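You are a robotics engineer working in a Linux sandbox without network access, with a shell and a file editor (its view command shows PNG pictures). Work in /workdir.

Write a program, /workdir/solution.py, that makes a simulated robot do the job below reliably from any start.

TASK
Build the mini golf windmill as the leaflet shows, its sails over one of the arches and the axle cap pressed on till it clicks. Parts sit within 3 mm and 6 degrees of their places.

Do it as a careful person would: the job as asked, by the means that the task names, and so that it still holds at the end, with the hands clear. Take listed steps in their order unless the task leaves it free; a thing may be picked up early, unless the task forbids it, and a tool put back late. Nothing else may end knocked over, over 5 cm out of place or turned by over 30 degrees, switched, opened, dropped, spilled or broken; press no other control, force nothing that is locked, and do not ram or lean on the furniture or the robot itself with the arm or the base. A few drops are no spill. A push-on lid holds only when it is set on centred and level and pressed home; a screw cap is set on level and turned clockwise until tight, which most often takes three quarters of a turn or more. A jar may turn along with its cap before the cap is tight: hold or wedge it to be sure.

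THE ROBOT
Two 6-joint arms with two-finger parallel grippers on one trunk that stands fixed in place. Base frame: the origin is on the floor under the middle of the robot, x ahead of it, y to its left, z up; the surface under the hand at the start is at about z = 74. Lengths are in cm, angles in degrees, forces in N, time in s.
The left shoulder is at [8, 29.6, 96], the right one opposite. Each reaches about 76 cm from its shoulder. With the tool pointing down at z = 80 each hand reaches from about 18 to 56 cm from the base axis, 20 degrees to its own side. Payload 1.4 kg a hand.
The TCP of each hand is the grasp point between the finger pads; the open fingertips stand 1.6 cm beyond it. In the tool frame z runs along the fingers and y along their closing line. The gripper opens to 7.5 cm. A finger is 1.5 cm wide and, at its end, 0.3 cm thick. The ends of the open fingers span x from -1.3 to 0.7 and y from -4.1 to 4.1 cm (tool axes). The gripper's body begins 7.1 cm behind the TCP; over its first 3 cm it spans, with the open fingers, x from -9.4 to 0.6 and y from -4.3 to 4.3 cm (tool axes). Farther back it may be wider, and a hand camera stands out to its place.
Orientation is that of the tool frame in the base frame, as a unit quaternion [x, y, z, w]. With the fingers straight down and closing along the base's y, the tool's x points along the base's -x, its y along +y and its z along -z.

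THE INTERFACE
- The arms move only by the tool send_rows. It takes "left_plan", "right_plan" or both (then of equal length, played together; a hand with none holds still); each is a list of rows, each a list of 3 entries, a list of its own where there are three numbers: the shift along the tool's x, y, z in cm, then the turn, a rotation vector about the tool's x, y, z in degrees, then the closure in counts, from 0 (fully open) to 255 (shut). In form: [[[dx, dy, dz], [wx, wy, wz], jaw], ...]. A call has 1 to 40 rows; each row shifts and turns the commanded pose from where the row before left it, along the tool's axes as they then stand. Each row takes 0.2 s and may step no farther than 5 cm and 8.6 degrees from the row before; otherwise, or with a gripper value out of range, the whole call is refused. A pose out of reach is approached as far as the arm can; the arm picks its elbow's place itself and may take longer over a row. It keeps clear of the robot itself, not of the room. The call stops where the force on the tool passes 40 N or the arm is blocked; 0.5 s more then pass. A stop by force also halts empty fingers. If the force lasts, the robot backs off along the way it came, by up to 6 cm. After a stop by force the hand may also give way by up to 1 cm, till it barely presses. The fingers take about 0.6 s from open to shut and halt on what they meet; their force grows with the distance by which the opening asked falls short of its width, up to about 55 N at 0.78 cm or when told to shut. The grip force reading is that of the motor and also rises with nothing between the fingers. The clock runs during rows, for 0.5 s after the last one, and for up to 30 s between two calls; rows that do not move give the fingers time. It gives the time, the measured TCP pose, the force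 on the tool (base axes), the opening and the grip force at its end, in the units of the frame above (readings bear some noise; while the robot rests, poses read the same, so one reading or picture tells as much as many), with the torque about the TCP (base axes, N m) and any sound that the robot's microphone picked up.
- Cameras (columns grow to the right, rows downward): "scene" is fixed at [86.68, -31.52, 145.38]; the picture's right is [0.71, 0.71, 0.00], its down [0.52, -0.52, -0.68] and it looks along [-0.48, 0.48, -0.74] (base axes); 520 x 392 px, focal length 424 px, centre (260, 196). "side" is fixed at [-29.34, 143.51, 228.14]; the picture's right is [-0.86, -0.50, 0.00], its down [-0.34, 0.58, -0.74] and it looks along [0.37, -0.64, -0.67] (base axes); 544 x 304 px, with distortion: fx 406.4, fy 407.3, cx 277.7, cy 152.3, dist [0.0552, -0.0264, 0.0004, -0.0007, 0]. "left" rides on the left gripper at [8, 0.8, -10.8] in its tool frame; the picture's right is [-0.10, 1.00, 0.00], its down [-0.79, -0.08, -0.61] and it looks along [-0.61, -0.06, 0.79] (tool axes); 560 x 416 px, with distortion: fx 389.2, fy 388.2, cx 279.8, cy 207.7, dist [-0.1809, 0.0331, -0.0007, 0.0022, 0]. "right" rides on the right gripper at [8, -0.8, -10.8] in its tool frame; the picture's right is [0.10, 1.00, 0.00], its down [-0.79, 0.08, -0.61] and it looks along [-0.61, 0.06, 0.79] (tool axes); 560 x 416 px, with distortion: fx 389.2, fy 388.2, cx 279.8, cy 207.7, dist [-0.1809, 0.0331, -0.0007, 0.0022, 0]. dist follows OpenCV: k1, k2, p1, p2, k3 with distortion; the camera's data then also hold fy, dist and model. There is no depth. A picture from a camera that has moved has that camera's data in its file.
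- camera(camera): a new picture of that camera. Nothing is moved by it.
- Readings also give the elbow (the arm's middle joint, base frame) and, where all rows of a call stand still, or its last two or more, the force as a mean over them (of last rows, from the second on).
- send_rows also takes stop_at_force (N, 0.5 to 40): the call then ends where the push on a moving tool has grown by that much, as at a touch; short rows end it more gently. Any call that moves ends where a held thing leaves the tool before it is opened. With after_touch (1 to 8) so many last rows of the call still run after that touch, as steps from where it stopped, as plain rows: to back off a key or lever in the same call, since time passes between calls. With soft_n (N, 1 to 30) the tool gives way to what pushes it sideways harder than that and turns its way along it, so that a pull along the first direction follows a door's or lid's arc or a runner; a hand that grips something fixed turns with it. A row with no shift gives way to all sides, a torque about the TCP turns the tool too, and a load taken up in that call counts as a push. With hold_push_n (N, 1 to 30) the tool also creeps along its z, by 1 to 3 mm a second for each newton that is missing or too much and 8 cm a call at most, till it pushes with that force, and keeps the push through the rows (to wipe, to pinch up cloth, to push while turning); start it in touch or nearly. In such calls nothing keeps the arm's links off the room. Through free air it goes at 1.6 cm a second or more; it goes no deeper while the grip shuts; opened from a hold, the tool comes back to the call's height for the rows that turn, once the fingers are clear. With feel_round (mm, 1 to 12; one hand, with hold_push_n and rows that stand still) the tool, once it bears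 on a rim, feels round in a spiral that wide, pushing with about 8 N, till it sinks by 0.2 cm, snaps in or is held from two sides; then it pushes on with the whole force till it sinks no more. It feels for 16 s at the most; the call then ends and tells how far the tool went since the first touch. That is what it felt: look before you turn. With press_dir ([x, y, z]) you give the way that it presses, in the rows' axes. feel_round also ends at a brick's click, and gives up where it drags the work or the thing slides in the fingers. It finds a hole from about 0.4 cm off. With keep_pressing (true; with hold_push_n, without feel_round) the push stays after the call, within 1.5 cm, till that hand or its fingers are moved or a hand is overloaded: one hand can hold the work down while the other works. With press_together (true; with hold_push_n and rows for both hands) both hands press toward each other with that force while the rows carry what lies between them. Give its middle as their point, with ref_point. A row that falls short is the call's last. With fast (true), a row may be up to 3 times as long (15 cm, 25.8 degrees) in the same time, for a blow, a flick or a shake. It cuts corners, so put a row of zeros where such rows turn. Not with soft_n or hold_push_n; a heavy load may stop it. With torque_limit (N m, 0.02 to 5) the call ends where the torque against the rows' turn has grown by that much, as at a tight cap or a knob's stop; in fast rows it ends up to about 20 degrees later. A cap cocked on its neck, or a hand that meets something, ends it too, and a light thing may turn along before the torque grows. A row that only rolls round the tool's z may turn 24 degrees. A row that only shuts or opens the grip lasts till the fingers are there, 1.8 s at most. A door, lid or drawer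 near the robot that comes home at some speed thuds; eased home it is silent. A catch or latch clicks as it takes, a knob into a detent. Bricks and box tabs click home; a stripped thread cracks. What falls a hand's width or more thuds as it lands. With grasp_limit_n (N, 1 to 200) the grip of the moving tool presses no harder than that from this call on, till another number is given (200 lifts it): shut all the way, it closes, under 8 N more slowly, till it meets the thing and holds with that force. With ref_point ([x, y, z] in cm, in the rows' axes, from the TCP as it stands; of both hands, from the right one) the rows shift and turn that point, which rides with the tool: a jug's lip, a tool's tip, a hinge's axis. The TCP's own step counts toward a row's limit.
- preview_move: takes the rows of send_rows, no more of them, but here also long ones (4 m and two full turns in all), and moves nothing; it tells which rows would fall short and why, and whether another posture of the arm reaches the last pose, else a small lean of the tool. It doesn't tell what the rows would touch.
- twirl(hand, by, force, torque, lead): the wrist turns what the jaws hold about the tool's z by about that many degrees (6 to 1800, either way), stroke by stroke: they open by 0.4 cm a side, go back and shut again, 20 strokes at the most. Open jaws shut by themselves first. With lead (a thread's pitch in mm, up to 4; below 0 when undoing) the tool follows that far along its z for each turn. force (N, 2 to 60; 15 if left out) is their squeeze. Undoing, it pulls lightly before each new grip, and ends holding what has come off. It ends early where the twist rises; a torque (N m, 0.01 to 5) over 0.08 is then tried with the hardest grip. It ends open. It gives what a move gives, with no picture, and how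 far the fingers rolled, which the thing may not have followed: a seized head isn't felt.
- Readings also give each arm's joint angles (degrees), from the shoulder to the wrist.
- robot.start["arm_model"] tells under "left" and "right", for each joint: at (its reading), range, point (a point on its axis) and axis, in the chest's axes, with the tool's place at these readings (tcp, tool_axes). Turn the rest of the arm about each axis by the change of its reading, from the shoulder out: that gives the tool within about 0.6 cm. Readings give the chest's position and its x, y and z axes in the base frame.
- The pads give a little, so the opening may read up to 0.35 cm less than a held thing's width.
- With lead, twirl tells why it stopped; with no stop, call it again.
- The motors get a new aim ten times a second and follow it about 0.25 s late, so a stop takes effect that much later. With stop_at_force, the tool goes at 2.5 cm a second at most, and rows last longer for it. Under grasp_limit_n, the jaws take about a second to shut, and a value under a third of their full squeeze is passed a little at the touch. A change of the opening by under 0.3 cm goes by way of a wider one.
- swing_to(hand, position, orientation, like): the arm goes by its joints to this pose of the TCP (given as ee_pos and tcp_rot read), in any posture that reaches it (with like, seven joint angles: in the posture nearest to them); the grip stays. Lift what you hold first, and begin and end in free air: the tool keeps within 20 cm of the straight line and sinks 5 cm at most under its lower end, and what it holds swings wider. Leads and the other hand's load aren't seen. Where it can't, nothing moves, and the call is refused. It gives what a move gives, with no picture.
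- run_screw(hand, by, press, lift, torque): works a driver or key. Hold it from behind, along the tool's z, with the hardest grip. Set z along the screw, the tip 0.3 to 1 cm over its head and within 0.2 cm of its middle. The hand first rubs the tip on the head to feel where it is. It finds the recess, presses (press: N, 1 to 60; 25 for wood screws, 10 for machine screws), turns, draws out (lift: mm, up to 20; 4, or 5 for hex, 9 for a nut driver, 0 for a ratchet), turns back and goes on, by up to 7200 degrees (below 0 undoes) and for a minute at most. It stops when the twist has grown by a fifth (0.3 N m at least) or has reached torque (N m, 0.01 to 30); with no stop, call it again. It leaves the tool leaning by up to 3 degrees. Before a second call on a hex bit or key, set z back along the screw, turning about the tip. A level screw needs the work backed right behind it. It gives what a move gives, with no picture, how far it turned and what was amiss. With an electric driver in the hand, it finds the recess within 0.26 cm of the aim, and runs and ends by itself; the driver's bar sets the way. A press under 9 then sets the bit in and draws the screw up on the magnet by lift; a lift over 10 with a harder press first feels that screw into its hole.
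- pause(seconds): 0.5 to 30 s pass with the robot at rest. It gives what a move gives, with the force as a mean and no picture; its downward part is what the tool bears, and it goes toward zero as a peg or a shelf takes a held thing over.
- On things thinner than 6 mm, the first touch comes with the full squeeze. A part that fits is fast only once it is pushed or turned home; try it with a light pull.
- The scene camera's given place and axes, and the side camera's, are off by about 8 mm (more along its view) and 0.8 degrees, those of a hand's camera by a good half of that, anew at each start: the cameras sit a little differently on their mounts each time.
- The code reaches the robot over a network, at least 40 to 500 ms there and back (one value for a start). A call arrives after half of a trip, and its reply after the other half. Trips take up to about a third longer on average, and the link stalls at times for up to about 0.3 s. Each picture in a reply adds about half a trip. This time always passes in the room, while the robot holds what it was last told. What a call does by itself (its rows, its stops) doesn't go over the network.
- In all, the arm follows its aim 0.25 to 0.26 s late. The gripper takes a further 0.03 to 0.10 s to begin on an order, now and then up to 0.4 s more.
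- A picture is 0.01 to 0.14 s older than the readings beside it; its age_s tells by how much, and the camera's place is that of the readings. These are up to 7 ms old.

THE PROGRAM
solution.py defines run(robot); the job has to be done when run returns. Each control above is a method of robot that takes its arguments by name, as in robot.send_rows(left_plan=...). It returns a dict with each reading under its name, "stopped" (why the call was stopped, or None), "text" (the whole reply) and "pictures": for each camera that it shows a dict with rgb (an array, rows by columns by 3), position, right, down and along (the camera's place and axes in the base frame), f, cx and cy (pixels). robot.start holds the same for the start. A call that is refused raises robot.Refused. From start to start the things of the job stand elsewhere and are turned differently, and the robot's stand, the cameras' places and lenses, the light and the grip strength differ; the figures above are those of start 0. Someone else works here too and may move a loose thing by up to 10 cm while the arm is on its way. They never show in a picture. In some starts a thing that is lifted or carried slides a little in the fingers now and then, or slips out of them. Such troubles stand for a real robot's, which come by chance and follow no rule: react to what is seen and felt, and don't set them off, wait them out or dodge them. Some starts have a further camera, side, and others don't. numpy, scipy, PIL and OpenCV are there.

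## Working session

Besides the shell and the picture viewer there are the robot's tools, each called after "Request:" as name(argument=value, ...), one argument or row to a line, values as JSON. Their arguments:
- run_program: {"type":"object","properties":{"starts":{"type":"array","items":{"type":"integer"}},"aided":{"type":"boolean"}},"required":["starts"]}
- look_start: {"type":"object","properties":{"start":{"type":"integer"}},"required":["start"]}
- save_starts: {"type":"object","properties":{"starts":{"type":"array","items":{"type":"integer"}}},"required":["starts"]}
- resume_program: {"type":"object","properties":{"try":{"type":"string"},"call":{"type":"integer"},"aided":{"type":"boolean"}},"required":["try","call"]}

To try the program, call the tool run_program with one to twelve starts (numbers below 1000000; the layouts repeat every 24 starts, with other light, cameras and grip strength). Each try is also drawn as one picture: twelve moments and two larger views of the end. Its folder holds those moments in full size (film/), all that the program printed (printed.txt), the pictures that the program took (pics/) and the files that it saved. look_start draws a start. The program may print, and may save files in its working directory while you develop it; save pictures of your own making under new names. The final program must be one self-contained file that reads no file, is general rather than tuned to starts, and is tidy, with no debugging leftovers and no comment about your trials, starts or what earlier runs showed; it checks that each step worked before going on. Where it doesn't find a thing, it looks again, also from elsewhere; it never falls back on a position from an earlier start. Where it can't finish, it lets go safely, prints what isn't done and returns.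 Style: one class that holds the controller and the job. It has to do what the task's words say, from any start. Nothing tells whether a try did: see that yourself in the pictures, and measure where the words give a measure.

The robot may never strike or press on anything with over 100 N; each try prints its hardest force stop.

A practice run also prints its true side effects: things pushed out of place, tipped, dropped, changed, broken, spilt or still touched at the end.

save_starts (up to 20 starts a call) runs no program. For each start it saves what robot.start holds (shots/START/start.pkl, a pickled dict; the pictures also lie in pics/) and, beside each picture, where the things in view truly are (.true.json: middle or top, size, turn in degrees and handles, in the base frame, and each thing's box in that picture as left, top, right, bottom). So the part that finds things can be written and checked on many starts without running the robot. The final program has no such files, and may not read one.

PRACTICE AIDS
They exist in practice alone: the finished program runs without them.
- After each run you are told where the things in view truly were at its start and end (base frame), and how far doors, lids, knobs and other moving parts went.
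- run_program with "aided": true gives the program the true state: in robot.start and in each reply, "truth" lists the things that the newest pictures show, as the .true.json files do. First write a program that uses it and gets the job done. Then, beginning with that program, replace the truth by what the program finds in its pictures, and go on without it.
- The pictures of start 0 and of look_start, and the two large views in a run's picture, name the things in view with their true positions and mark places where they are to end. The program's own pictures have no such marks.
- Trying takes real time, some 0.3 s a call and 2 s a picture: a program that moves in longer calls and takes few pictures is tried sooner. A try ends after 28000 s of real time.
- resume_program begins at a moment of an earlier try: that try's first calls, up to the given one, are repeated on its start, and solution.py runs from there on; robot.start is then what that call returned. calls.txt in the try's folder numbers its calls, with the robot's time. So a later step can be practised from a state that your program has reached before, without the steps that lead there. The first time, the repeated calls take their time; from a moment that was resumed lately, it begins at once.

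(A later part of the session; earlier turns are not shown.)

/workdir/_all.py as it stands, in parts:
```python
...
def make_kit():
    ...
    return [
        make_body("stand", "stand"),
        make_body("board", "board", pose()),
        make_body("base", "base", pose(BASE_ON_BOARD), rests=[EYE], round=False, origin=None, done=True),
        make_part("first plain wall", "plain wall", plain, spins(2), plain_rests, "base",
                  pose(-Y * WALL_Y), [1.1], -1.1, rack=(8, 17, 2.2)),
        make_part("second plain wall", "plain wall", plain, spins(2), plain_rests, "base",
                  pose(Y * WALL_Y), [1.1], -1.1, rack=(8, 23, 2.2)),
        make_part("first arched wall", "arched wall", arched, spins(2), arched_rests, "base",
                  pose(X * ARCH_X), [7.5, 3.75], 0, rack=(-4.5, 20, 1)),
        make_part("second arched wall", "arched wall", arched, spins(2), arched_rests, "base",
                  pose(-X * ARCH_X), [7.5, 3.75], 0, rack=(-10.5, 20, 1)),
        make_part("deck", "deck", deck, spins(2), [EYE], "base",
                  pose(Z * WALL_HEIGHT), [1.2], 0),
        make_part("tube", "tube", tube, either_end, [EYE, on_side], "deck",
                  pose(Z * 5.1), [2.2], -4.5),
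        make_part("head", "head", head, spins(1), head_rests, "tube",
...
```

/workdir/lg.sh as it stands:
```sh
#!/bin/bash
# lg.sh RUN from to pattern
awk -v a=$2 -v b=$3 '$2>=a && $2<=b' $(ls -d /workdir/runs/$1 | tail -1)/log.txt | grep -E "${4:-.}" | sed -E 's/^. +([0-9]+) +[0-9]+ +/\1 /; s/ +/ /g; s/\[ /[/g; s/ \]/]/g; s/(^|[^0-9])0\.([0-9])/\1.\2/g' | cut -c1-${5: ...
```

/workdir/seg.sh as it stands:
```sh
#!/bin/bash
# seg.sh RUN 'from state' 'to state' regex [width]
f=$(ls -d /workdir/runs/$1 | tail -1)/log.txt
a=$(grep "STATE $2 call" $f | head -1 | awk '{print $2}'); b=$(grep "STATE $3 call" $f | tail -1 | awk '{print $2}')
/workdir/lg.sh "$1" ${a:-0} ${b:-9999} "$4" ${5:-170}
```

View /workdir/runs/040_start153/film.png

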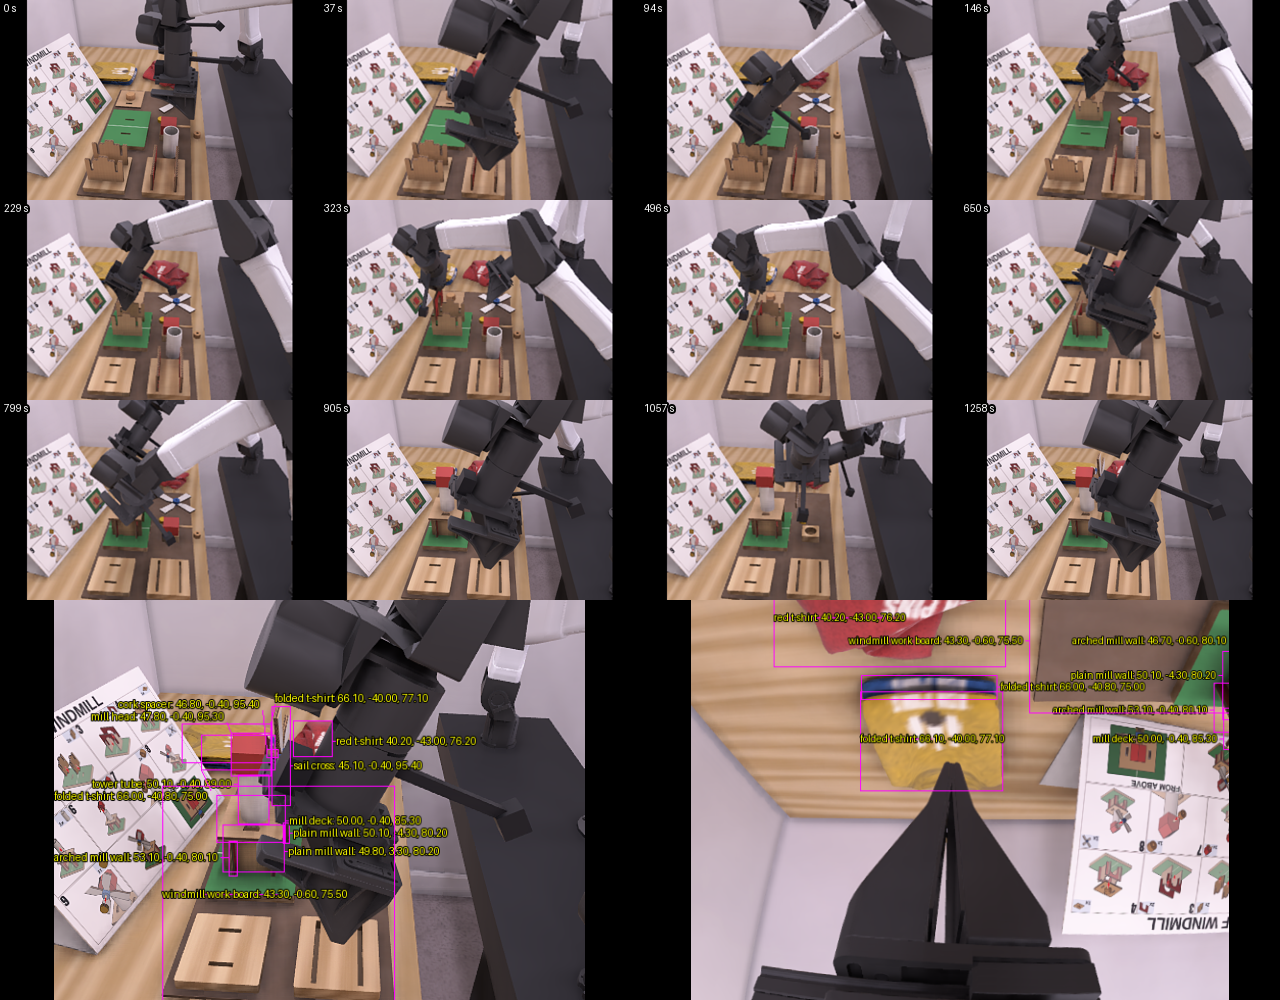

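```bash
cd /workdir; ./lg.sh 040_start153 246 392 'creep|measure' 130 | sed 's/first arched wall//; s/slid.*//'
```

```text
246 measure  .92/193 .99/119 [.11 -0. 7.89 .5 .2 -1.65] 
246 creep [-.13 .04 -.99 -.5 -.2 1.65] lag [-.19 -.03 -.03 -.26 .23 -.3] [-2. .4 -.1]
247 creep [.32 -.24 -.19 -.7 -.76 1.32] lag [.37 -.32 .55 -.83 -.72 .14] [5.6 -3.2 1.1]
248 creep [-.08 .02 -.36 -.31 -.03 1.15] lag [.1 -.14 .2 -.5 -.14 -.05] [-2.4 1.6 -.8]
249 creep [-.07 .01 -.28 -.21 -0. 1.02] lag [.05 -.13 .09 -.37 -.05 -.18] [-4.1 1.8 -1.1]
250 creep [.11 -.07 .06 -.38 -.35 1.07] lag [.19 -.19 .25 -.53 -.34 -.13] [4.4 -2. -.1]
253 measure  .88/197 .99/119 [-.07 .01 6.81 .02 -.66 -2.22] 
253 creep [.06 .01 -2.36 -.02 .66 2.22] lag [.15 -.18 .25 -.56 -.31 -.05] [4.5 -1.2 -.2]
254 creep [.19 -.03 -1.7 -.01 .17 1.57] lag [.28 -.15 .31 -.53 -.52 .28] [4.6 -1.9 .5]
255 creep [.21 -0. -1.26 .15 -.09 1.01] lag [.39 -.11 .32 -.42 -.77 .41] [6.6 -2.5 .8]
256 creep [.05 .03 -1.11 .42 .13 .88] lag [.35 -.06 .16 -.13 -.67 .76] [5.4 -2.3 .5]
257 creep [.13 -.02 -.61 .22 -.06 .5] lag [.45 -.07 .35 -.17 -.8 .79] [5.9 -2.1 1.]
258 creep [.15 -.03 -.25 .31 -.17 .06] lag [.53 -.07 .4 -.02 -.97 .61] [5.7 -1.6 -.3]
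259 creep [.02 .04 -.31 .3 .03 .14] lag [.49 -.02 .09 -.07 -.84 .72] [-3.3 1.6 -1.4]
260 creep [-.03 0. -.28 .28 .04 -.23] lag [.45 -.02 -.18 -.09 -.81 .39] [-2.5 .8 1.3]
261 creep [-.03 -.04 .01 .28 .03 -.24] lag [.42 -.05 -.16 -.08 -.8 .38] [2.1 -.3 1.3]
264 measure  .89/130 1.00/122 [-.11 -.09 4.51 -.33 .43 .22] 
264 creep [.11 .11 -.51 .33 -.43 -.22] lag [.41 -.05 -.15 -.08 -.8 .38] [.4 -.6 .9]
265 creep [.2 .02 .04 .21 -.35 -.2] lag [.55 -.04 .24 -.07 -.88 .43] [4.5 -1. .1]
266 creep [-.03 .05 -.13 .38 -.25 -.36] lag [.45 .01 .07 .06 -.84 .35] [-5.2 1.3 -1.7]
267 creep [-.05 .01 -.11 .33 -.21 -.48] lag [.41 .01 .02 .03 -.78 .26] [-5.9 1.4 -.1]
268 creep [-.05 -0. -.08 .41 -.29 -.45] lag [.38 0. -.03 .13 -.82 .29] [-4.2 .9 -.3]
269 creep [-.04 -.01 -.01 .41 -.29 -.45] lag [.36 0. -.01 .14 -.8 .27] [2.5 -.8 1.1]
272 measure  .94/161 1.00/121 [-.2 -.07 3.98 -.29 .81 3.22] 
272 creep [.2 .09 .02 .29 -.81 -3.22] lag [.35 -.01 -0. .02 -.76 .17] [2.7 -1.7 .1]
273 creep [.18 .07 .03 .29 -.81 -3.22] lag [.37 .06 -.02 .07 -.66 .28] [-5.1 1.1 -.9]
274 creep [.16 .06 .01 .47 -.78 -3.16] lag [.46 .1 -.03 .22 -.69 .43] [-3.9 1. 0.]
275 creep [.15 -.06 -.01 .28 -1.05 -3.33] lag [.55 .02 -.06 .02 -1. .36] [.8 -.2 1.]
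276 creep [.14 -.05 .03 .35 -.98 -3.38] lag [.63 -0. -.02 .05 -1.01 .33] [1.5 -.4 2.3]
277 creep [.13 .03 .05 .37 -1.09 -3.61] lag [.7 .06 -.01 .03 -1.19 .11] [-7.1 2.4 -.4]
278 creep [.1 -0. .03 .26 -1.14 -3.52] lag [.76 .05 -.03 -.09 -1.29 .27] [-6.3 1.9 -1.3]
279 creep [.06 -.03 -.01 .18 -1.3 -3.65] lag [.78 .03 -.08 -.19 -1.48 .18] [-7.2 3.3 -1.6]
285 measure  .89/160 1.00/123 [-.23 -.12 4.01 .23 1.7 3.62] 
285 creep [.23 .13 -.01 -.23 -1.7 -3.62] lag [.79 .04 -.06 -.11 -1.55 .21] [-1.5 -.2 1.]
286 creep [.18 .04 .04 -.19 -1.74 -3.7] lag [.87 .02 -.02 -.1 -1.66 .26] [-6.2 1.5 .3]
287 creep [.14 .04 .08 -.19 -1.97 -3.8] lag [.94 .05 .01 -.13 -1.94 .24] [-7.8 1.5 .7]
288 creep [.14 .12 .25 .32 -2.07 -3.62] lag [.97 .17 .17 .39 -2.02 .47] [-1.8 -.3 .3]
289 creep [.12 .12 .22 .42 -2.04 -3.74] lag [.93 .22 .24 .51 -1.94 .4] [-2.4 -.8 -.5]
290 creep [.1 .04 .18 .31 -2.15 -3.79] lag [.93 .2 .3 .42 -2.03 .41] [-1.6 -.7 -.8]
291 creep [.06 0. .07 .31 -2.01 -3.86] lag [.91 .19 .28 .4 -1.9 .37] [-3.8 -.2 -2.5]
297 measure  .90/159 .99/124 [-.27 -.14 3.85 -.7 2.4 3.41] 
297 creep [-0. .01 1.4 0. 0. 0.] lag [.9 .18 .24 .4 -1.9 .37] [-2.5 .3 -1.3]
298 creep [-.02 -.06 1.3 -0. -.07 -.15] lag [.61 .25 .41 .66 -1.42 .17] [-.2 -.9 -2.]
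299 creep [.02 -.13 1.11 -.15 -.08 -.16] lag [.63 .15 .54 .51 -1.44 .13] [-.5 -1.2 -2.2]
300 creep [-.09 -.07 .7 -.1 .2 -.13] lag [.54 .14 .43 .54 -1.2 .12] [2.6 -.6 -1.6]
301 creep [-.31 -.06 .16 -.21 .55 -.33] lag [.27 .13 .19 .45 -.82 -.11] [-3.7 .6 -2.1]
302 creep [-.12 -.05 .1 -.43 .4 -.26] lag [.3 .11 .28 .3 -.85 -.13] [5.9 -2.4 -.3]
303 creep [-.1 -.03 .02 -.42 .46 -.11] lag [.24 .11 .3 .32 -.75 -.05] [4. -1. -.7]
311 measure  .81/198 .96/117 [.21 .19 5.35 -.4 .82 2.81] 
311 creep [-.21 -.18 -.9 .4 -.82 -2.81] lag [.23 .1 .26 .27 -.71 -.15] [2.4 -.9 -1.1]
312 creep [-.35 -0. -1.08 .42 -.16 -2.32] lag [.51 -.09 -.04 -.13 -1.34 -.77] [-6.2 2.6 -.2]
313 creep [-.32 -.06 -.9 .2 -.42 -2.06] lag [.32 -.13 -.15 -.09 -1.02 -.96] [-6.3 2.2 .4]
314 creep [-.25 -.05 -.82 .16 -.65 -1.56] lag [.2 -.14 -.37 .04 -.89 -.84] [-6.1 2.7 .8]
315 creep [.08 -.11 -.25 .01 -.84 -.98] lag [.35 -.2 -.08 .02 -.99 -.66] [-4.1 1.5 0.]
316 creep [-.02 -0. -.1 -.03 -.53 -.68] lag [.29 -.15 -.17 -.05 -.75 -.39] [-2.4 1.1 1.]
317 creep [-.07 -.02 -.09 -.07 -.43 -.64] lag [.23 -.17 -.26 -.09 -.64 -.36] [-2.3 1.8 -.2]
318 creep [-.03 -0. .1 -.18 -.54 -.68] lag [.23 -.15 -.16 -.19 -.72 -.43] [-4.5 3.2 -.3]
324 measure  .73/174 .98/114 [.14 -.02 4.51 -0. .89 -1.08] 
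324 creep [-.14 .01 -.51 0. -.89 1.08] lag [.22 -.12 -.15 -.07 -.76 -.33] [-2.8 1.6 .8]
325 creep [-.04 -0. .09 -.09 -.75 1.05] lag [.37 -.17 .35 -.26 -1.24 .1] [6.8 -2.3 -.4]
331 measure  .83/181 .98/115 [-.08 .04 3.83 -1.85 .12 -4.28] 
331 creep [.08 -.05 .17 1.85 -.12 4.28] lag [.38 -.13 .34 -.09 -1.05 .1] [4.7 -1.2 .3]
332 creep [.14 -.07 .08 1.59 -.19 4.38] lag [-.07 .09 .2 .19 -.01 .21] [1.1 -.5 -.9]
333 creep [.15 -.04 -.13 1.58 -.2 4.37] lag [.02 .09 0. .14 -.1 .21] [-4.1 1.1 -.5]
334 creep [.13 -.06 -.19 1.61 -.23 4.29] lag [.09 .04 -.13 .13 -.22 .15] [-5.3 2.7 -.8]
335 creep [.32 -.2 .13 1.41 -.61 4.26] lag [.35 -.12 .08 -.11 -.68 .14] [3.5 -.6 .7]
336 creep [.05 -.12 -.18 1.47 -.21 4.16] lag [.19 -.11 -.15 -.09 -.41 .04] [-7.7 2.8 -2.]
337 creep [.08 -.04 -.11 1.55 -.28 4.18] lag [.24 -.1 -.19 -.04 -.54 .01] [-5.8 1.8 .3]
338 creep [.08 -.03 -.06 1.55 -.28 4.18] lag [.29 -.12 -.21 -.07 -.59 .01] [-3.3 2.7 -.1]
339 creep [.07 -.07 -.04 1.48 -.3 4.35] lag [.33 -.17 -.22 -.16 -.66 .19] [-3.1 1.3 1.1]
340 creep [.03 -.03 0. 1.43 -.34 4.27] lag [.33 -.17 -.2 -.22 -.75 .11] [-6.7 3.5 1.1]
343 measure  .74/141 .99/113 [.42 -.12 4.07 -.64 .06 -2.12] 
343 creep [-.41 .1 -.07 .64 -.06 2.12] lag [.32 -.14 -.19 -.27 -.71 -0.] [-6. 3.1 1.2]
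344 creep [-.34 .07 .17 .85 -.07 2.28] lag [.37 -.2 .06 -.12 -.89 .14] [3.4 -.1 3.]
345 creep [-.37 .07 .07 .75 .14 2.18] lag [.21 -.17 .06 -.15 -.55 .02] [-5. 2.6 -1.8]
346 creep [-.27 .07 .13 .74 .13 2.17] lag [.15 -.14 .12 -.09 -.42 -.02] [5.7 -1.5 2.3]
347 creep [-.27 .08 .09 .8 .27 2.28] lag [.02 -.09 .16 .04 -.15 .07] [5.8 -1.2 1.4]
348 creep [-.24 .08 .1 .91 .17 2.23] lag [-.1 -.05 .17 .22 -.12 -0.] [6.5 -.8 1.5]
349 creep [-.07 .09 .09 .87 .37 2.29] lag [-.08 .01 .22 .27 .23 .06] [7.6 -1.1 -.3]
350 creep [-.07 .09 .09 .87 .37 2.29] lag [-.12 .06 .22 .3 .29 .09] [7.2 -1.9 .6]
351 creep [-.08 .04 .11 .87 .37 2.29] lag [-.17 .07 .24 .33 .35 .12] [6.5 -2.2 1.7]
357 measure  .87/147 1.00/114 [.37 -.13 3.76 -.24 .08 -1.39] 
357 creep [0. 0. 1.49 0. 0. 0.] lag [-.15 .07 .24 .33 .35 .12] [3.9 -1.5 .4]
358 creep [.2 -.14 1.22 -.26 -.5 -.08] lag [-.23 .06 .27 .34 .38 .04] [-1.6 .2 -1.]
359 creep [.2 -.09 .82 -.28 -.52 -.1] lag [-.12 .03 .17 .17 .04 -.02] [3.7 -1.8 -.4]
360 creep [.15 .01 .66 -.22 -.38 0.] lag [-.05 .08 .32 .06 -.15 .06] [-.6 .9 -1.9]
361 creep [.23 -.07 .42 -.26 -.42 -.08] lag [.11 .01 .38 -.1 -.41 .03] [5.2 -1.7 -.2]
362 creep [-.04 -.02 -.06 -.11 .05 -.22] lag [-.03 .02 .2 -0. -.06 -.07] [-3.1 .9 -2.]
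365 measure  .77/195 .98/108 [.09 -.05 5.41 .01 -.65 -1.1] 
365 creep [-.08 .08 -.96 -.01 .65 1.1] lag [-.05 .05 .17 .03 -.03 -0.] [-3.2 1.8 -1.4]
366 creep [-.1 .11 -.78 .01 .54 .86] lag [.43 -.14 .21 -.47 -.94 .24] [3.9 -1.8 .9]
367 creep [-.12 .05 -.64 .12 .55 .47] lag [.33 -.13 .06 -.29 -.62 .25] [-2.2 1.8 .8]
368 creep [-.05 .18 -.58 .59 .24 .32] lag [.31 .04 -.18 .27 -.63 .29] [4.3 1.3 4.9]
369 creep [-.01 .16 -.49 .55 .2 .24] lag [.31 .13 -.39 .51 -.48 .43] [-.3 1.1 3.]
370 creep [-.07 .14 -.38 .9 .14 .07] lag [.24 .22 -.58 .9 -.47 .36] [2.7 1. 8.5]
374 measure  .75/202 .97/108 [.04 -.04 5.1 -.07 .01 .14] 
374 creep [0. -0. .8 0. 0. 0.] lag [-.03 .09 -.17 .47 .05 .11] [-5.1 2.3 -.5]
375 creep [.02 .01 .48 -.2 -.06 -.08] lag [-.01 .1 -.19 .28 0. .04] [-5.6 3.2 -.8]
376 creep [.01 -.02 .32 -.21 -.07 -.09] lag [-.01 .08 -.05 .28 -0. .05] [-3.5 1. -.4]
377 creep [-.06 .03 .02 -.04 .12 -.09] lag [-.08 .12 -.06 .45 .18 .04] [-4.1 1.6 -1.6]
382 measure  .83/204 .99/91 [.09 -.18 5.72 -.34 .14 .09] 
382 creep [-.16 .25 -1.27 .34 -.14 -.09] lag [-.04 .11 -.07 .34 .07 0.] [-2.3 1.2 .1]
383 creep [-.22 .23 -1.21 .34 -.14 -.1] lag [.36 -.04 -.17 -.13 -.92 .1] [.6 .5 1.2]
384 creep [-.29 .25 -1.03 .9 .06 -.06] lag [.12 .15 -.29 .53 -.5 .23] [4.7 -.7 5.5]
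385 creep [-.2 .31 -.91 1.04 .37 -.15] lag [0. .38 -.49 1.16 .09 .21] [4.4 .5 5.8]
386 creep [-.18 .25 -.82 1. .39 -.07] lag [-.1 .51 -.7 1.54 .44 .34] [3.6 .5 7.6]
390 measure  .96/204 .99/92 [.25 -.16 5.61 -.5 -.46 1.52] 
390 creep [-0. 0. .8 0. 0. 0.] lag [-.04 .21 -.26 .66 -.13 -.01] [-6.2 1.6 -.5]
391 creep [.17 -.07 .85 -.08 -.16 -.13] lag [.01 .2 .05 .69 -.06 -.14] [3.4 -1.2 .9]
392 creep [.06 -.05 .4 .01 -.07 -.11] lag [-.01 .19 -.1 .75 -.05 -.1] [-2.8 .8 -1.]
```

```bash
cd /workdir; ./seg.sh 040_start162 'cap' 'zzz' 'measure|RETRY|BARRED|sits|FOUND|travel|SKEW|STRAIGHTEN|inspect head|SOUND|squeeze|TROUBLE|STATE' 200 | sed 's/slid.*on/on/'
```

```text
871 STATE cap call 871 t 849.0
874 measure cap .97/57 .98/96 [-2.99 -.21 -.35 0. .38 -.26] on [6.71 -.06 19.57] 
882 measure cap .95/57 .98/98 [-1.81 .12 .34 0. .31 .19] on [6.73 -.08 19.55] 
893 measure cap .99/58 .99/95 [-1.12 0. .05 0. .35 .26] on [6.73 -.06 19.55] 
901 measure cap .94/60 .99/90 [-.5 .01 .03 -0. -.13 -.44] on [6.77 -.07 19.55] 
903 travel left 1.8 2 14 [-11.25 33.05 76. 48.99 46.35 59.15] [11.95 2.54 21.42]
917 squeeze 3 [-2.4 -3. .4] [3.8 .5 .5] [-1.11 -.18 21.83] [9.87 2.46 21.46]
918 squeeze 6 [-1.6 -.8 2.] [-2.2 .9 -1.6] [-1.04 -.36 21.72] [9.85 2.45 21.53]
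919 squeeze 9 [-4.8 -1.9 1.7] [.7 1. -.5] [-.94 -.34 21.71] [9.82 2.39 21.47]
920 squeeze 12 [-6.4 -4.5 -.9] [8.5 1.5 .7] [-.9 -.19 21.77] [9.84 2.36 21.45]
921 squeeze 15 [-7.5 -4.2 -.9] [7.8 .7 .6] [-.88 -.19 21.73] [9.75 2.38 21.41]
922 squeeze 18 [-8. -.8 1.5] [9. 1.2 2.4] [-.73 -.38 21.67] [9.74 2.44 21.54]
923 squeeze 21 [-9.3 -5.8 -.6] [12.1 1.2 2.8] [-.69 -.3 21.77] [9.76 2.42 21.37]
924 SOUND heard: snap
924 squeeze 24 [-12.1 -5.3 -.3] [12.3 2.8 1.5] [-.66 -.32 21.73] [9.66 2.36 21.42]
925 squeeze 0 [-2.1 .7 .5] [-3. 1.5 -2.9] [-.76 -.25 21.72] [10.04 2.41 21.59]
926 squeeze 0 [-1.5 -1.4 -.1] [3.2 .8 .6] [-.79 -.22 21.74] [10.11 2.43 21.55]
932 sits cap .96/39 [-.03 .08 1.66] skew 1.2 
932 STATE cap done call 932 t 901.9
933 travel right 1.8 2 23 [-10. -5. 100. 62. 0. 0.] [-3.42 -44.01 28.53]
936 travel left 1.8 3 34 [-39.8 12.39 82.24 70.03 -8.82 -101.6] [-3.35 -5.91 28.57]
940 travel left 1.8 2 11 [-19.38 -11.78 118.35 43.16 16.01 -76.04] [-5.54 2.09 27.04]
944 travel left 1.8 1 9 [10.98 4.28 119.82 46.36 55.95 -61.3] [-2.64 10.6 26.1]
947 inspect head .97/124 [-.05 .14 0. -.16 .41 -.06]
947 SKEW -4.5
949 travel left 1.8 1 18 [10. -5. 100. 62. 0. 0.] [-3.55 26.15 28.53]
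952 travel right 1.8 2 21 [61.32 11.83 120.28 -10.18 37.8 51.35] [-3.58 -.83 21.73]
967 travel left 1.8 1 21 [.41 -22.06 132.25 38.75 50.58 86.3] [-4.93 11.09 25.38]
968 STATE cap call 968 t 957.4
971 measure cap .97/42 .99/83 [-.03 .02 .03 .29 -3.51 -1.61] on [6.63 .13 19.56] 
971 STRAIGHTEN cap -4.800354944827532
978 measure cap .89/49 .99/80 [-.03 .03 .02 0. -3. -2.05] on [6.69 .12 19.57] 
983 sits cap .98/65 [.01 .07 1.14] skew -.1 
983 STATE cap done call 983 t 968.0
984 travel right 1.8 2 24 [-10. -5. 100. 62. 0. 0.] [-3.42 -44.01 28.54]
986 travel left 1.8 1 30 [-38.95 2.86 92.17 65.46 -6.07 -85.39] [-6.57 -3.74 29.2]
990 travel left 1.8 1 6 [-19.74 -13.88 121.08 41.17 15.41 -74.55] [-6.14 2.3 26.64]
994 travel left 1.8 1 31 [-32.85 -16.13 120.8 43.81 -9.29 82.06] [-2.79 9.77 27.15]
997 inspect head .95/121 [.05 .07 .02 -.15 .21 .3]
997 SKEW .5
998 travel left 1.8 1 23 [10. -5. 100. 62. 0. 0.] [-3.55 26.16 28.51]
```

```bash
cd /workdir; ./seg.sh 040_start149 'sails done' 'cap' 'plan|confirm|creep|travel|TROUBLE|FOUND|gripped' 170 | head -50
```

```text
783 plan cap left .44 = .24 + .20 best .24 .16 [0. 0. .86] [-.34 0. -.94]
783 plan cap right .32 = .17 + .15 best .17 .13 [0. 0. .86] [-.34 0. -.94]
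784 travel left 1.8 1 18 [10. -5. 100. 62. 0. 0.] [-3.4 31.08 28.44]
787 travel right 1.8 2 20 [46.66 35.04 114.34 36.78 -21.18 73.68] [-18.05 -4.29 4.17]
792 confirm cap .91/35 [-18.54 -4.43 -.05] 
792 creep [.03 -.11 -2.4 -1.65 -1.65 -.92] lag [-.17 -.06 .07 -.12 1.02 -.54] [-2.5 -1.9 .2]
793 creep [-.16 -.26 -1.92 -1.66 -1.36 -.2] lag [.06 .06 -.16 .08 -.24 -.45] [-.2 -.2 2.3]
794 creep [-.02 -.14 -1.45 -1.23 -1.04 .2] lag [.17 0. -.21 -.29 -.4 -.36] [-.5 .4 .6]
795 creep [-.08 -.02 -1.02 -.61 -.67 .46] lag [.15 .03 -.31 -.21 -.46 -.22] [-.2 .4 2.]
796 creep [-.09 -.1 -.46 -.54 -.4 .36] lag [.1 -.06 -.27 -.41 -.48 -.19] [.5 -.1 1.4]
797 creep [-.04 -.01 .01 -.54 -.47 .47] lag [.1 -.03 -.27 -.49 -.54 -.11] [.3 -.2 1.1]
801 confirm cap .89/41 [-18.59 -4.57 .13] 
801 creep [-.03 .11 -.76 -3.01 -5.05 1.38] lag [.07 -.06 -.24 -.59 -.39 -.19] [-.2 -.6 .9]
802 creep [.1 .04 -.61 -2.81 -4.68 .99] lag [.2 -.05 -.35 -.63 -.88 -.16] [1.9 .1 4.3]
803 creep [.1 .05 -.55 -2.7 -4.68 .96] lag [.26 -.02 -.55 -.66 -1.31 -.03] [0. -3.7 8.4]
804 TROUBLE the fingers met something on their way to the cap
808 travel right 1.8 2 14 [27.12 12.5 120.38 56.9 -38.5 28.42] [-17.93 -12.69 17.13]
812 travel right 1.8 1 8 [47.74 7.72 110.7 60.12 -20.77 77.89] [-20.12 -5.11 19.98]
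816 travel right 1.8 1 5 [50.21 11.37 105.33 62.9 -18.39 91.19] [-19.4 -3.03 20.08]
819 FOUND cap [-18.21 -4.1 .02] [.13 -.01 .99] False 
819 plan cap left .59 = .34 + .15 best .33 .15 [0. 0. .93] [-.5 0. -.87]
819 plan cap right .52 = .20 + .13 best .20 .13 [0. 0. .93] [-.5 0. -.87]
821 travel right 1.8 2 10 [45.39 34.81 115.78 34.6 -24.22 70.27] [-18.14 -4.39 4.31]
826 confirm cap 1.00/35 [-18.49 -4.34 .15] 
826 creep [.15 .15 -2.14 .56 -.43 .16] lag [-.12 .06 .01 .6 .04 .25] [-.8 -1.5 .6]
827 creep [.12 .1 -1.7 .39 -.37 .32] lag [-.01 .11 -.09 .35 .09 -.52] [-.1 -.6 .9]
828 creep [.1 .07 -1.17 .25 .04 .26] lag [.07 .12 -.08 .38 .32 -.57] [.3 .3 1.1]
829 creep [.02 .11 -.65 .18 .06 .53] lag [.07 .19 -.07 .32 .29 -.4] [-1.8 -1. .9]
830 creep [-.01 .03 -.15 .21 .1 .51] lag [.06 .18 -.09 .45 .3 -.18] [-2. -2.4 2.4]
831 creep [-.08 .01 -.03 .09 .11 .56] lag [-.02 .18 -.12 .33 .3 -.11] [.2 -1.2 .6]
835 confirm cap 1.00/40 [-18.62 -4.45 .27] 
835 creep [.03 .09 -.79 .16 .78 .36] lag [-.02 .18 -.11 .33 .3 -.11] [-1.3 -.1 .7]
836 creep [.09 .09 -.5 .26 .81 .22] lag [.08 .23 -.08 .47 .61 -.23] [-.5 -1.2 1.6]
837 creep [.05 -.03 -.3 .16 -.31 .58] lag [.14 .18 -.17 .48 -.31 .18] [-1. -3. 6.1]
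838 creep [.06 -.03 -.27 .25 -.54 .67] lag [.19 .17 -.4 .54 -.55 .18] [1.6 -3. 7.4]
840 gripped 2.69 16.3 [-.2 .01 .29 -.05 -.7 -.96]
842 travel right 1.8 1 18 [59.02 3.54 126.89 -5.15 36.81 58.36] [-4.3 .03 21.81]
844 travel left 1.8 1 23 [-6.63 15.55 89.38 77.21 50.44 94.8] [-.44 11.99 25.69]
848 creep [1.32 -.23 .48 -.01 -.51 -.35] lag [.14 .03 .5 .11 -.78 -.35] [1.1 1.7 -.4]
849 creep [1.19 -.14 .41 -.02 -.32 -.05] lag [.17 .24 .59 .64 -.49 .51] [.2 0. -1.4]
850 creep [.72 -.06 .06 -.16 .02 .23] lag [0. .23 .38 .66 -.23 .72] [-.4 -.2 -2.1]
851 creep [.46 .06 -.02 -.2 -.09 .21] lag [.04 .32 .33 .65 -.37 .67] [-1. -1.2 .2]
852 creep [.23 .01 -.05 -.21 -.1 .21] lag [.12 .31 .28 .63 -.37 .7] [-3. -2.8 -.3]
853 creep [.03 .02 -.03 -.22 -.11 .2] lag [.15 .33 .27 .58 -.35 .7] [-2.4 -1.4 -1.4]
856 creep [.6 -.16 -.1 .01 .42 .12] lag [.07 .34 .25 .5 -.23 .66] [-1.8 -2. .1]
857 creep [.47 -.07 -.13 -0. .41 .12] lag [.09 .33 .16 .42 -.02 .65] [-1.7 -1.7 .2]
858 creep [.35 -.11 -.04 -.03 .46 .14] lag [.12 .26 .16 .3 .09 .63] [-2.1 -1.5 .6]
859 creep [.09 -.09 -.15 -.2 .44 .19] lag [.01 .21 .02 .1 .1 .62] [-1.6 -2.4 0.]
860 creep [.03 -.07 -.12 -.17 .36 .07] lag [.01 .18 -.04 .03 .1 .47] [-.8 -.7 1.2]
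861 creep [.03 -.06 -.09 -.18 .38 .17] lag [.02 .15 -.08 -.06 .17 .54] [-1.7 -1.2 1.7]
```

```bash
cd /workdir; ./lg.sh 040_start162 895 948 '.' 170 | grep -v "creep\|squeeze\|inspect"; cat t8.py
```

```text
895 send right 1 lag [-.05 .28 -.01 -1.2 -.14 -.9] F [-1.3 -1.5 .5] w 2.72 None
896 send right 1 lag [-.18 .25 -.15 -.83 -.23 -.62] F [-1.2 -1. 1.2] w 2.72 None
897 send right 1 lag [-.17 .35 -.28 -.78 -.33 -.51] F [-.9 -2.2 1.2] w 2.72 None
898 send right 1 lag [-.12 .12 -.29 -.68 -.55 -.55] F [-2.5 -2.6 1.] w 2.72 None
901 look left .92 of 508 [-.01 0. -0. -.01 -.07 -.07] #900
901 look right .94 of 367 [-.06 -0. .01 .03 -.04 .12] #901
901 boboar 1.00/101 babase .57/17 fiplai .89/42 search .50/6 dedeck 1.00/78 tutube .97/46 hehead .99/90 spspac .71/13 sasail .90/418 cacap .94/60
901 measure cap .94/60 .99/90 [-.5 .01 .03 -0. -.13 -.44] slid [0. .02 -.02 .38 .03 -.02] on [6.77 -.07 19.55] 
901 touch head left .15737423219811958 [.13 -.75 -.64]
902 send left 2 lag [-.05 .08 -.01 -.29 .17 .57] F [-1.6 -.3 -2.1] w .0 None
903 travel left 1.8 2 14 [-11.25 33.05 76. 48.99 46.35 59.15] [11.95 2.54 21.42]
904 send left 14 lag [.16 .12 .46 -1.12 1.01 -1.03] F [-.3 -.8 1.1] w .0 None
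907 look left .88 of 414 [.08 -.16 .06 .03 -.13 -.17] #906
907 look right .94 of 367 [.01 -.01 -.02 -.09 -.04 .03] #907
907 boboar 1.00/26 fiplai 1.00/21 dedeck 1.00/69 tutube .96/85 hehead .99/125 spspac .95/17 sasail .84/391 cacap .94/45
908 send left 1 lag [.27 -.13 -.15 -.25 .02 -.33] F [5.3 -.7 .8] w .0 None
909 send left 1 lag [.23 -.39 .27 -.51 .01 -.38] F [4.7 -.1 .8] w .0 None
910 send left 1 lag [.21 -.27 .19 -.53 .06 -.14] F [4.7 0. 1.] w .0 None
911 send left 1 lag [.13 -.56 .4 -.4 .14 -.05] F [4.7 0. .3] w .0 None
912 send left 1 lag [0. -.57 .29 -.29 .12 .17] F [4.4 -.6 .5] w .0 None
913 send left 1 lag [-.07 -.58 .49 -.58 .23 .05] F [4.7 -.5 -.5] w .0 None
914 send left 1 lag [-.06 -.52 .39 -.44 .06 -.01] F [3. 0. .6] w .0 None
915 send right 1 lag [-.11 .27 -.32 -.65 -.4 -.41] F [-.1 -.5 .6] w 2.72 None
916 send right 1 lag [-.09 .27 -.39 -.69 -.45 -.42] F [-1.3 -1.5 1.2] w 2.72 None
917 send left 2 lag [-.03 -.15 -.1 .95 .6 -.25] F [3.8 .5 .5] w .0 None
918 send left 2 lag [-.14 -.37 .55 1.19 .95 -.31] F [-2.2 .9 -1.6] w .0 None
919 send left 2 lag [-.15 -.17 .23 2.6 1.42 -.39] F [.7 1. -.5] w .0 None
920 send left 2 lag [-.19 -.19 .27 3.73 1.8 -.45] F [8.5 1.5 .7] w .0 None
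921 send left 2 lag [-.24 -.09 .12 4.72 2.23 -.7] F [7.8 .7 .6] w .0 None
922 send left 2 lag [-.37 -.04 .37 5.42 2.7 -.66] F [9. 1.2 2.4] w .0 None
923 send left 2 lag [-.44 .05 -0. 6.94 3.14 -.83] F [12.1 1.2 2.8] w .0 None
924 SOUND heard: snap
924 send left 2 lag [-.45 .07 .09 7.68 3.51 -.97] F [12.3 2.8 1.5] w .0 None
925 send left 3 lag [-.06 .02 .24 .64 .35 -.05] F [-3. 1.5 -2.9] w .0 None
926 send left 3 lag [-.04 .07 -.28 .49 -.03 -0.] F [3.2 .8 .6] w .0 None
927 send left 3 lag [.14 .34 -.29 .83 .61 .79] F [-5.2 -1. -1.] w .0 None
928 send right 2 lag [.12 -.01 .08 -.09 .07 -.14] F [-.3 -2.1 .5] w 3.92 None
929 send right 4 lag [.26 -.29 .02 1.09 .94 .78] F [1.9 3. -.5] w 3.92 None
932 look left .91 of 412 [.02 -.11 .05 -.01 .07 -.07] #931
932 look right .95 of 358 [.14 -.07 -.02 -.13 -.02 -.18] #932
932 boboar 1.00/25 fiplai 1.00/20 search 1.00/5 dedeck 1.00/73 tutube .97/86 hehead 1.00/127 spspac .95/17 sasail .88/373 cacap .96/39
932 sits cap .96/39 [-.03 .08 1.66] skew 1.2 
932 RESULT cap [-.03 .08 1.66] 
932 STATE cap done call 932 t 901.9
933 travel right 1.8 2 23 [-10. -5. 100. 62. 0. 0.] [-3.42 -44.01 28.53]
934 send right 23 lag [-.09 -.12 -.28 1.18 -.76 -.55] F [-1.6 -.4 -2.5] w 3.92 None
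935 send left 2 lag [-.01 .03 .27 .14 .51 .49] F [-4.6 1.1 -1.3] w 7.48 None
936 travel left 1.8 3 34 [-39.8 12.39 82.24 70.03 -8.82 -101.6] [-3.35 -5.91 28.57]
937 send left 34 lag [-.02 .15 .05 -.4 -.46 -1.09] F [-.4 1. .6] w 7.48 None
939 look left .85 of 800 [.05 .09 .11 -.13 .14 .03] #939
939 boboar .92/200 babase .96/78 fiplai .92/26 seplai .93/16 fiarch .60/12 search .72/25 dedeck .96/93 tutube .92/12 hehead .83/40 spspac .65/6 sasail .76/253 cacap .68/3
940 travel left 1.8 2 11 [-19.38 -11.78 118.35 43.16 16.01 -76.04] [-5.54 2.09 27.04]
941 send left 11 lag [.31 .09 -.05 -.75 1.06 1.] F [2.8 -2.1 2.] w 7.48 None
943 look left .94 of 756 [-.06 .02 -.02 -.03 .09 -.15] #943
943 boboar .98/159 babase .93/121 fiplai 1.00/15 seplai .98/16 search .99/27 dedeck .98/104 tutube 1.00/9 hehead .95/26 spspac .62/3 sasail .90/233 cacap .88/35
944 travel left 1.8 1 9 [10.98 4.28 119.82 46.36 55.95 -61.3] [-2.64 10.6 26.1]
945 send left 9 lag [.09 .54 -.22 .56 1.19 .89] F [.3 -.1 1.8] w 7.48 None
947 look left .92 of 741 [.04 .04 .01 -.14 .09 -.05] #947
947 boboar .92/134 babase .87/83 fiplai .95/14 seplai .93/21 fiarch .65/12 search .77/22 dedeck .98/100 tutube .93/18 hehead .99/61 spspac .27/4 sasail .92/229 cacap .95/
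947 SKEW -4.5
948 plan cap left .25 = .09 + .16 best .06 .16 [0. 0. .93] [-.5 0. -.87]
948 plan cap right .16 = .04 + .12 best .04 .12 [0. 0. .93] [-.5 0. -.87]
exec(open('dev.py').read())
R=loadrun(sys.argv[1]);ims=[]
for c in sys.argv[2:]:
    c=c.split(':');calls=[v[0] for v in R[1]];k=int(c[0]);k=calls[k] if k<0 else k
    v,B=getview(R,k)
    if len(c)>1:
        p=[b for b in B if b.name.startswith(c[1])][0];im=zoom(v,B if len(c)<4 else [make_body('x','cap',pose([0,0,-99]))],p.T[:3,3],float(c[2]) if len(c)>2 else 5,420)
    else: im=draw(v,B,1.2)
    cv2.putText(im,'%d %s'%(k,v.name),(3,14),0,.5,(0,255,255),1);ims.append(im)
grid(ims,min(len(ims),2 if max(i.shape[1] for i in ims)>500 else 3),'v/a.png')
```

```bash
cd /workdir; python3 t8.py 040_start162 906 907 931 932 939 943
```

```text
(no output)
```

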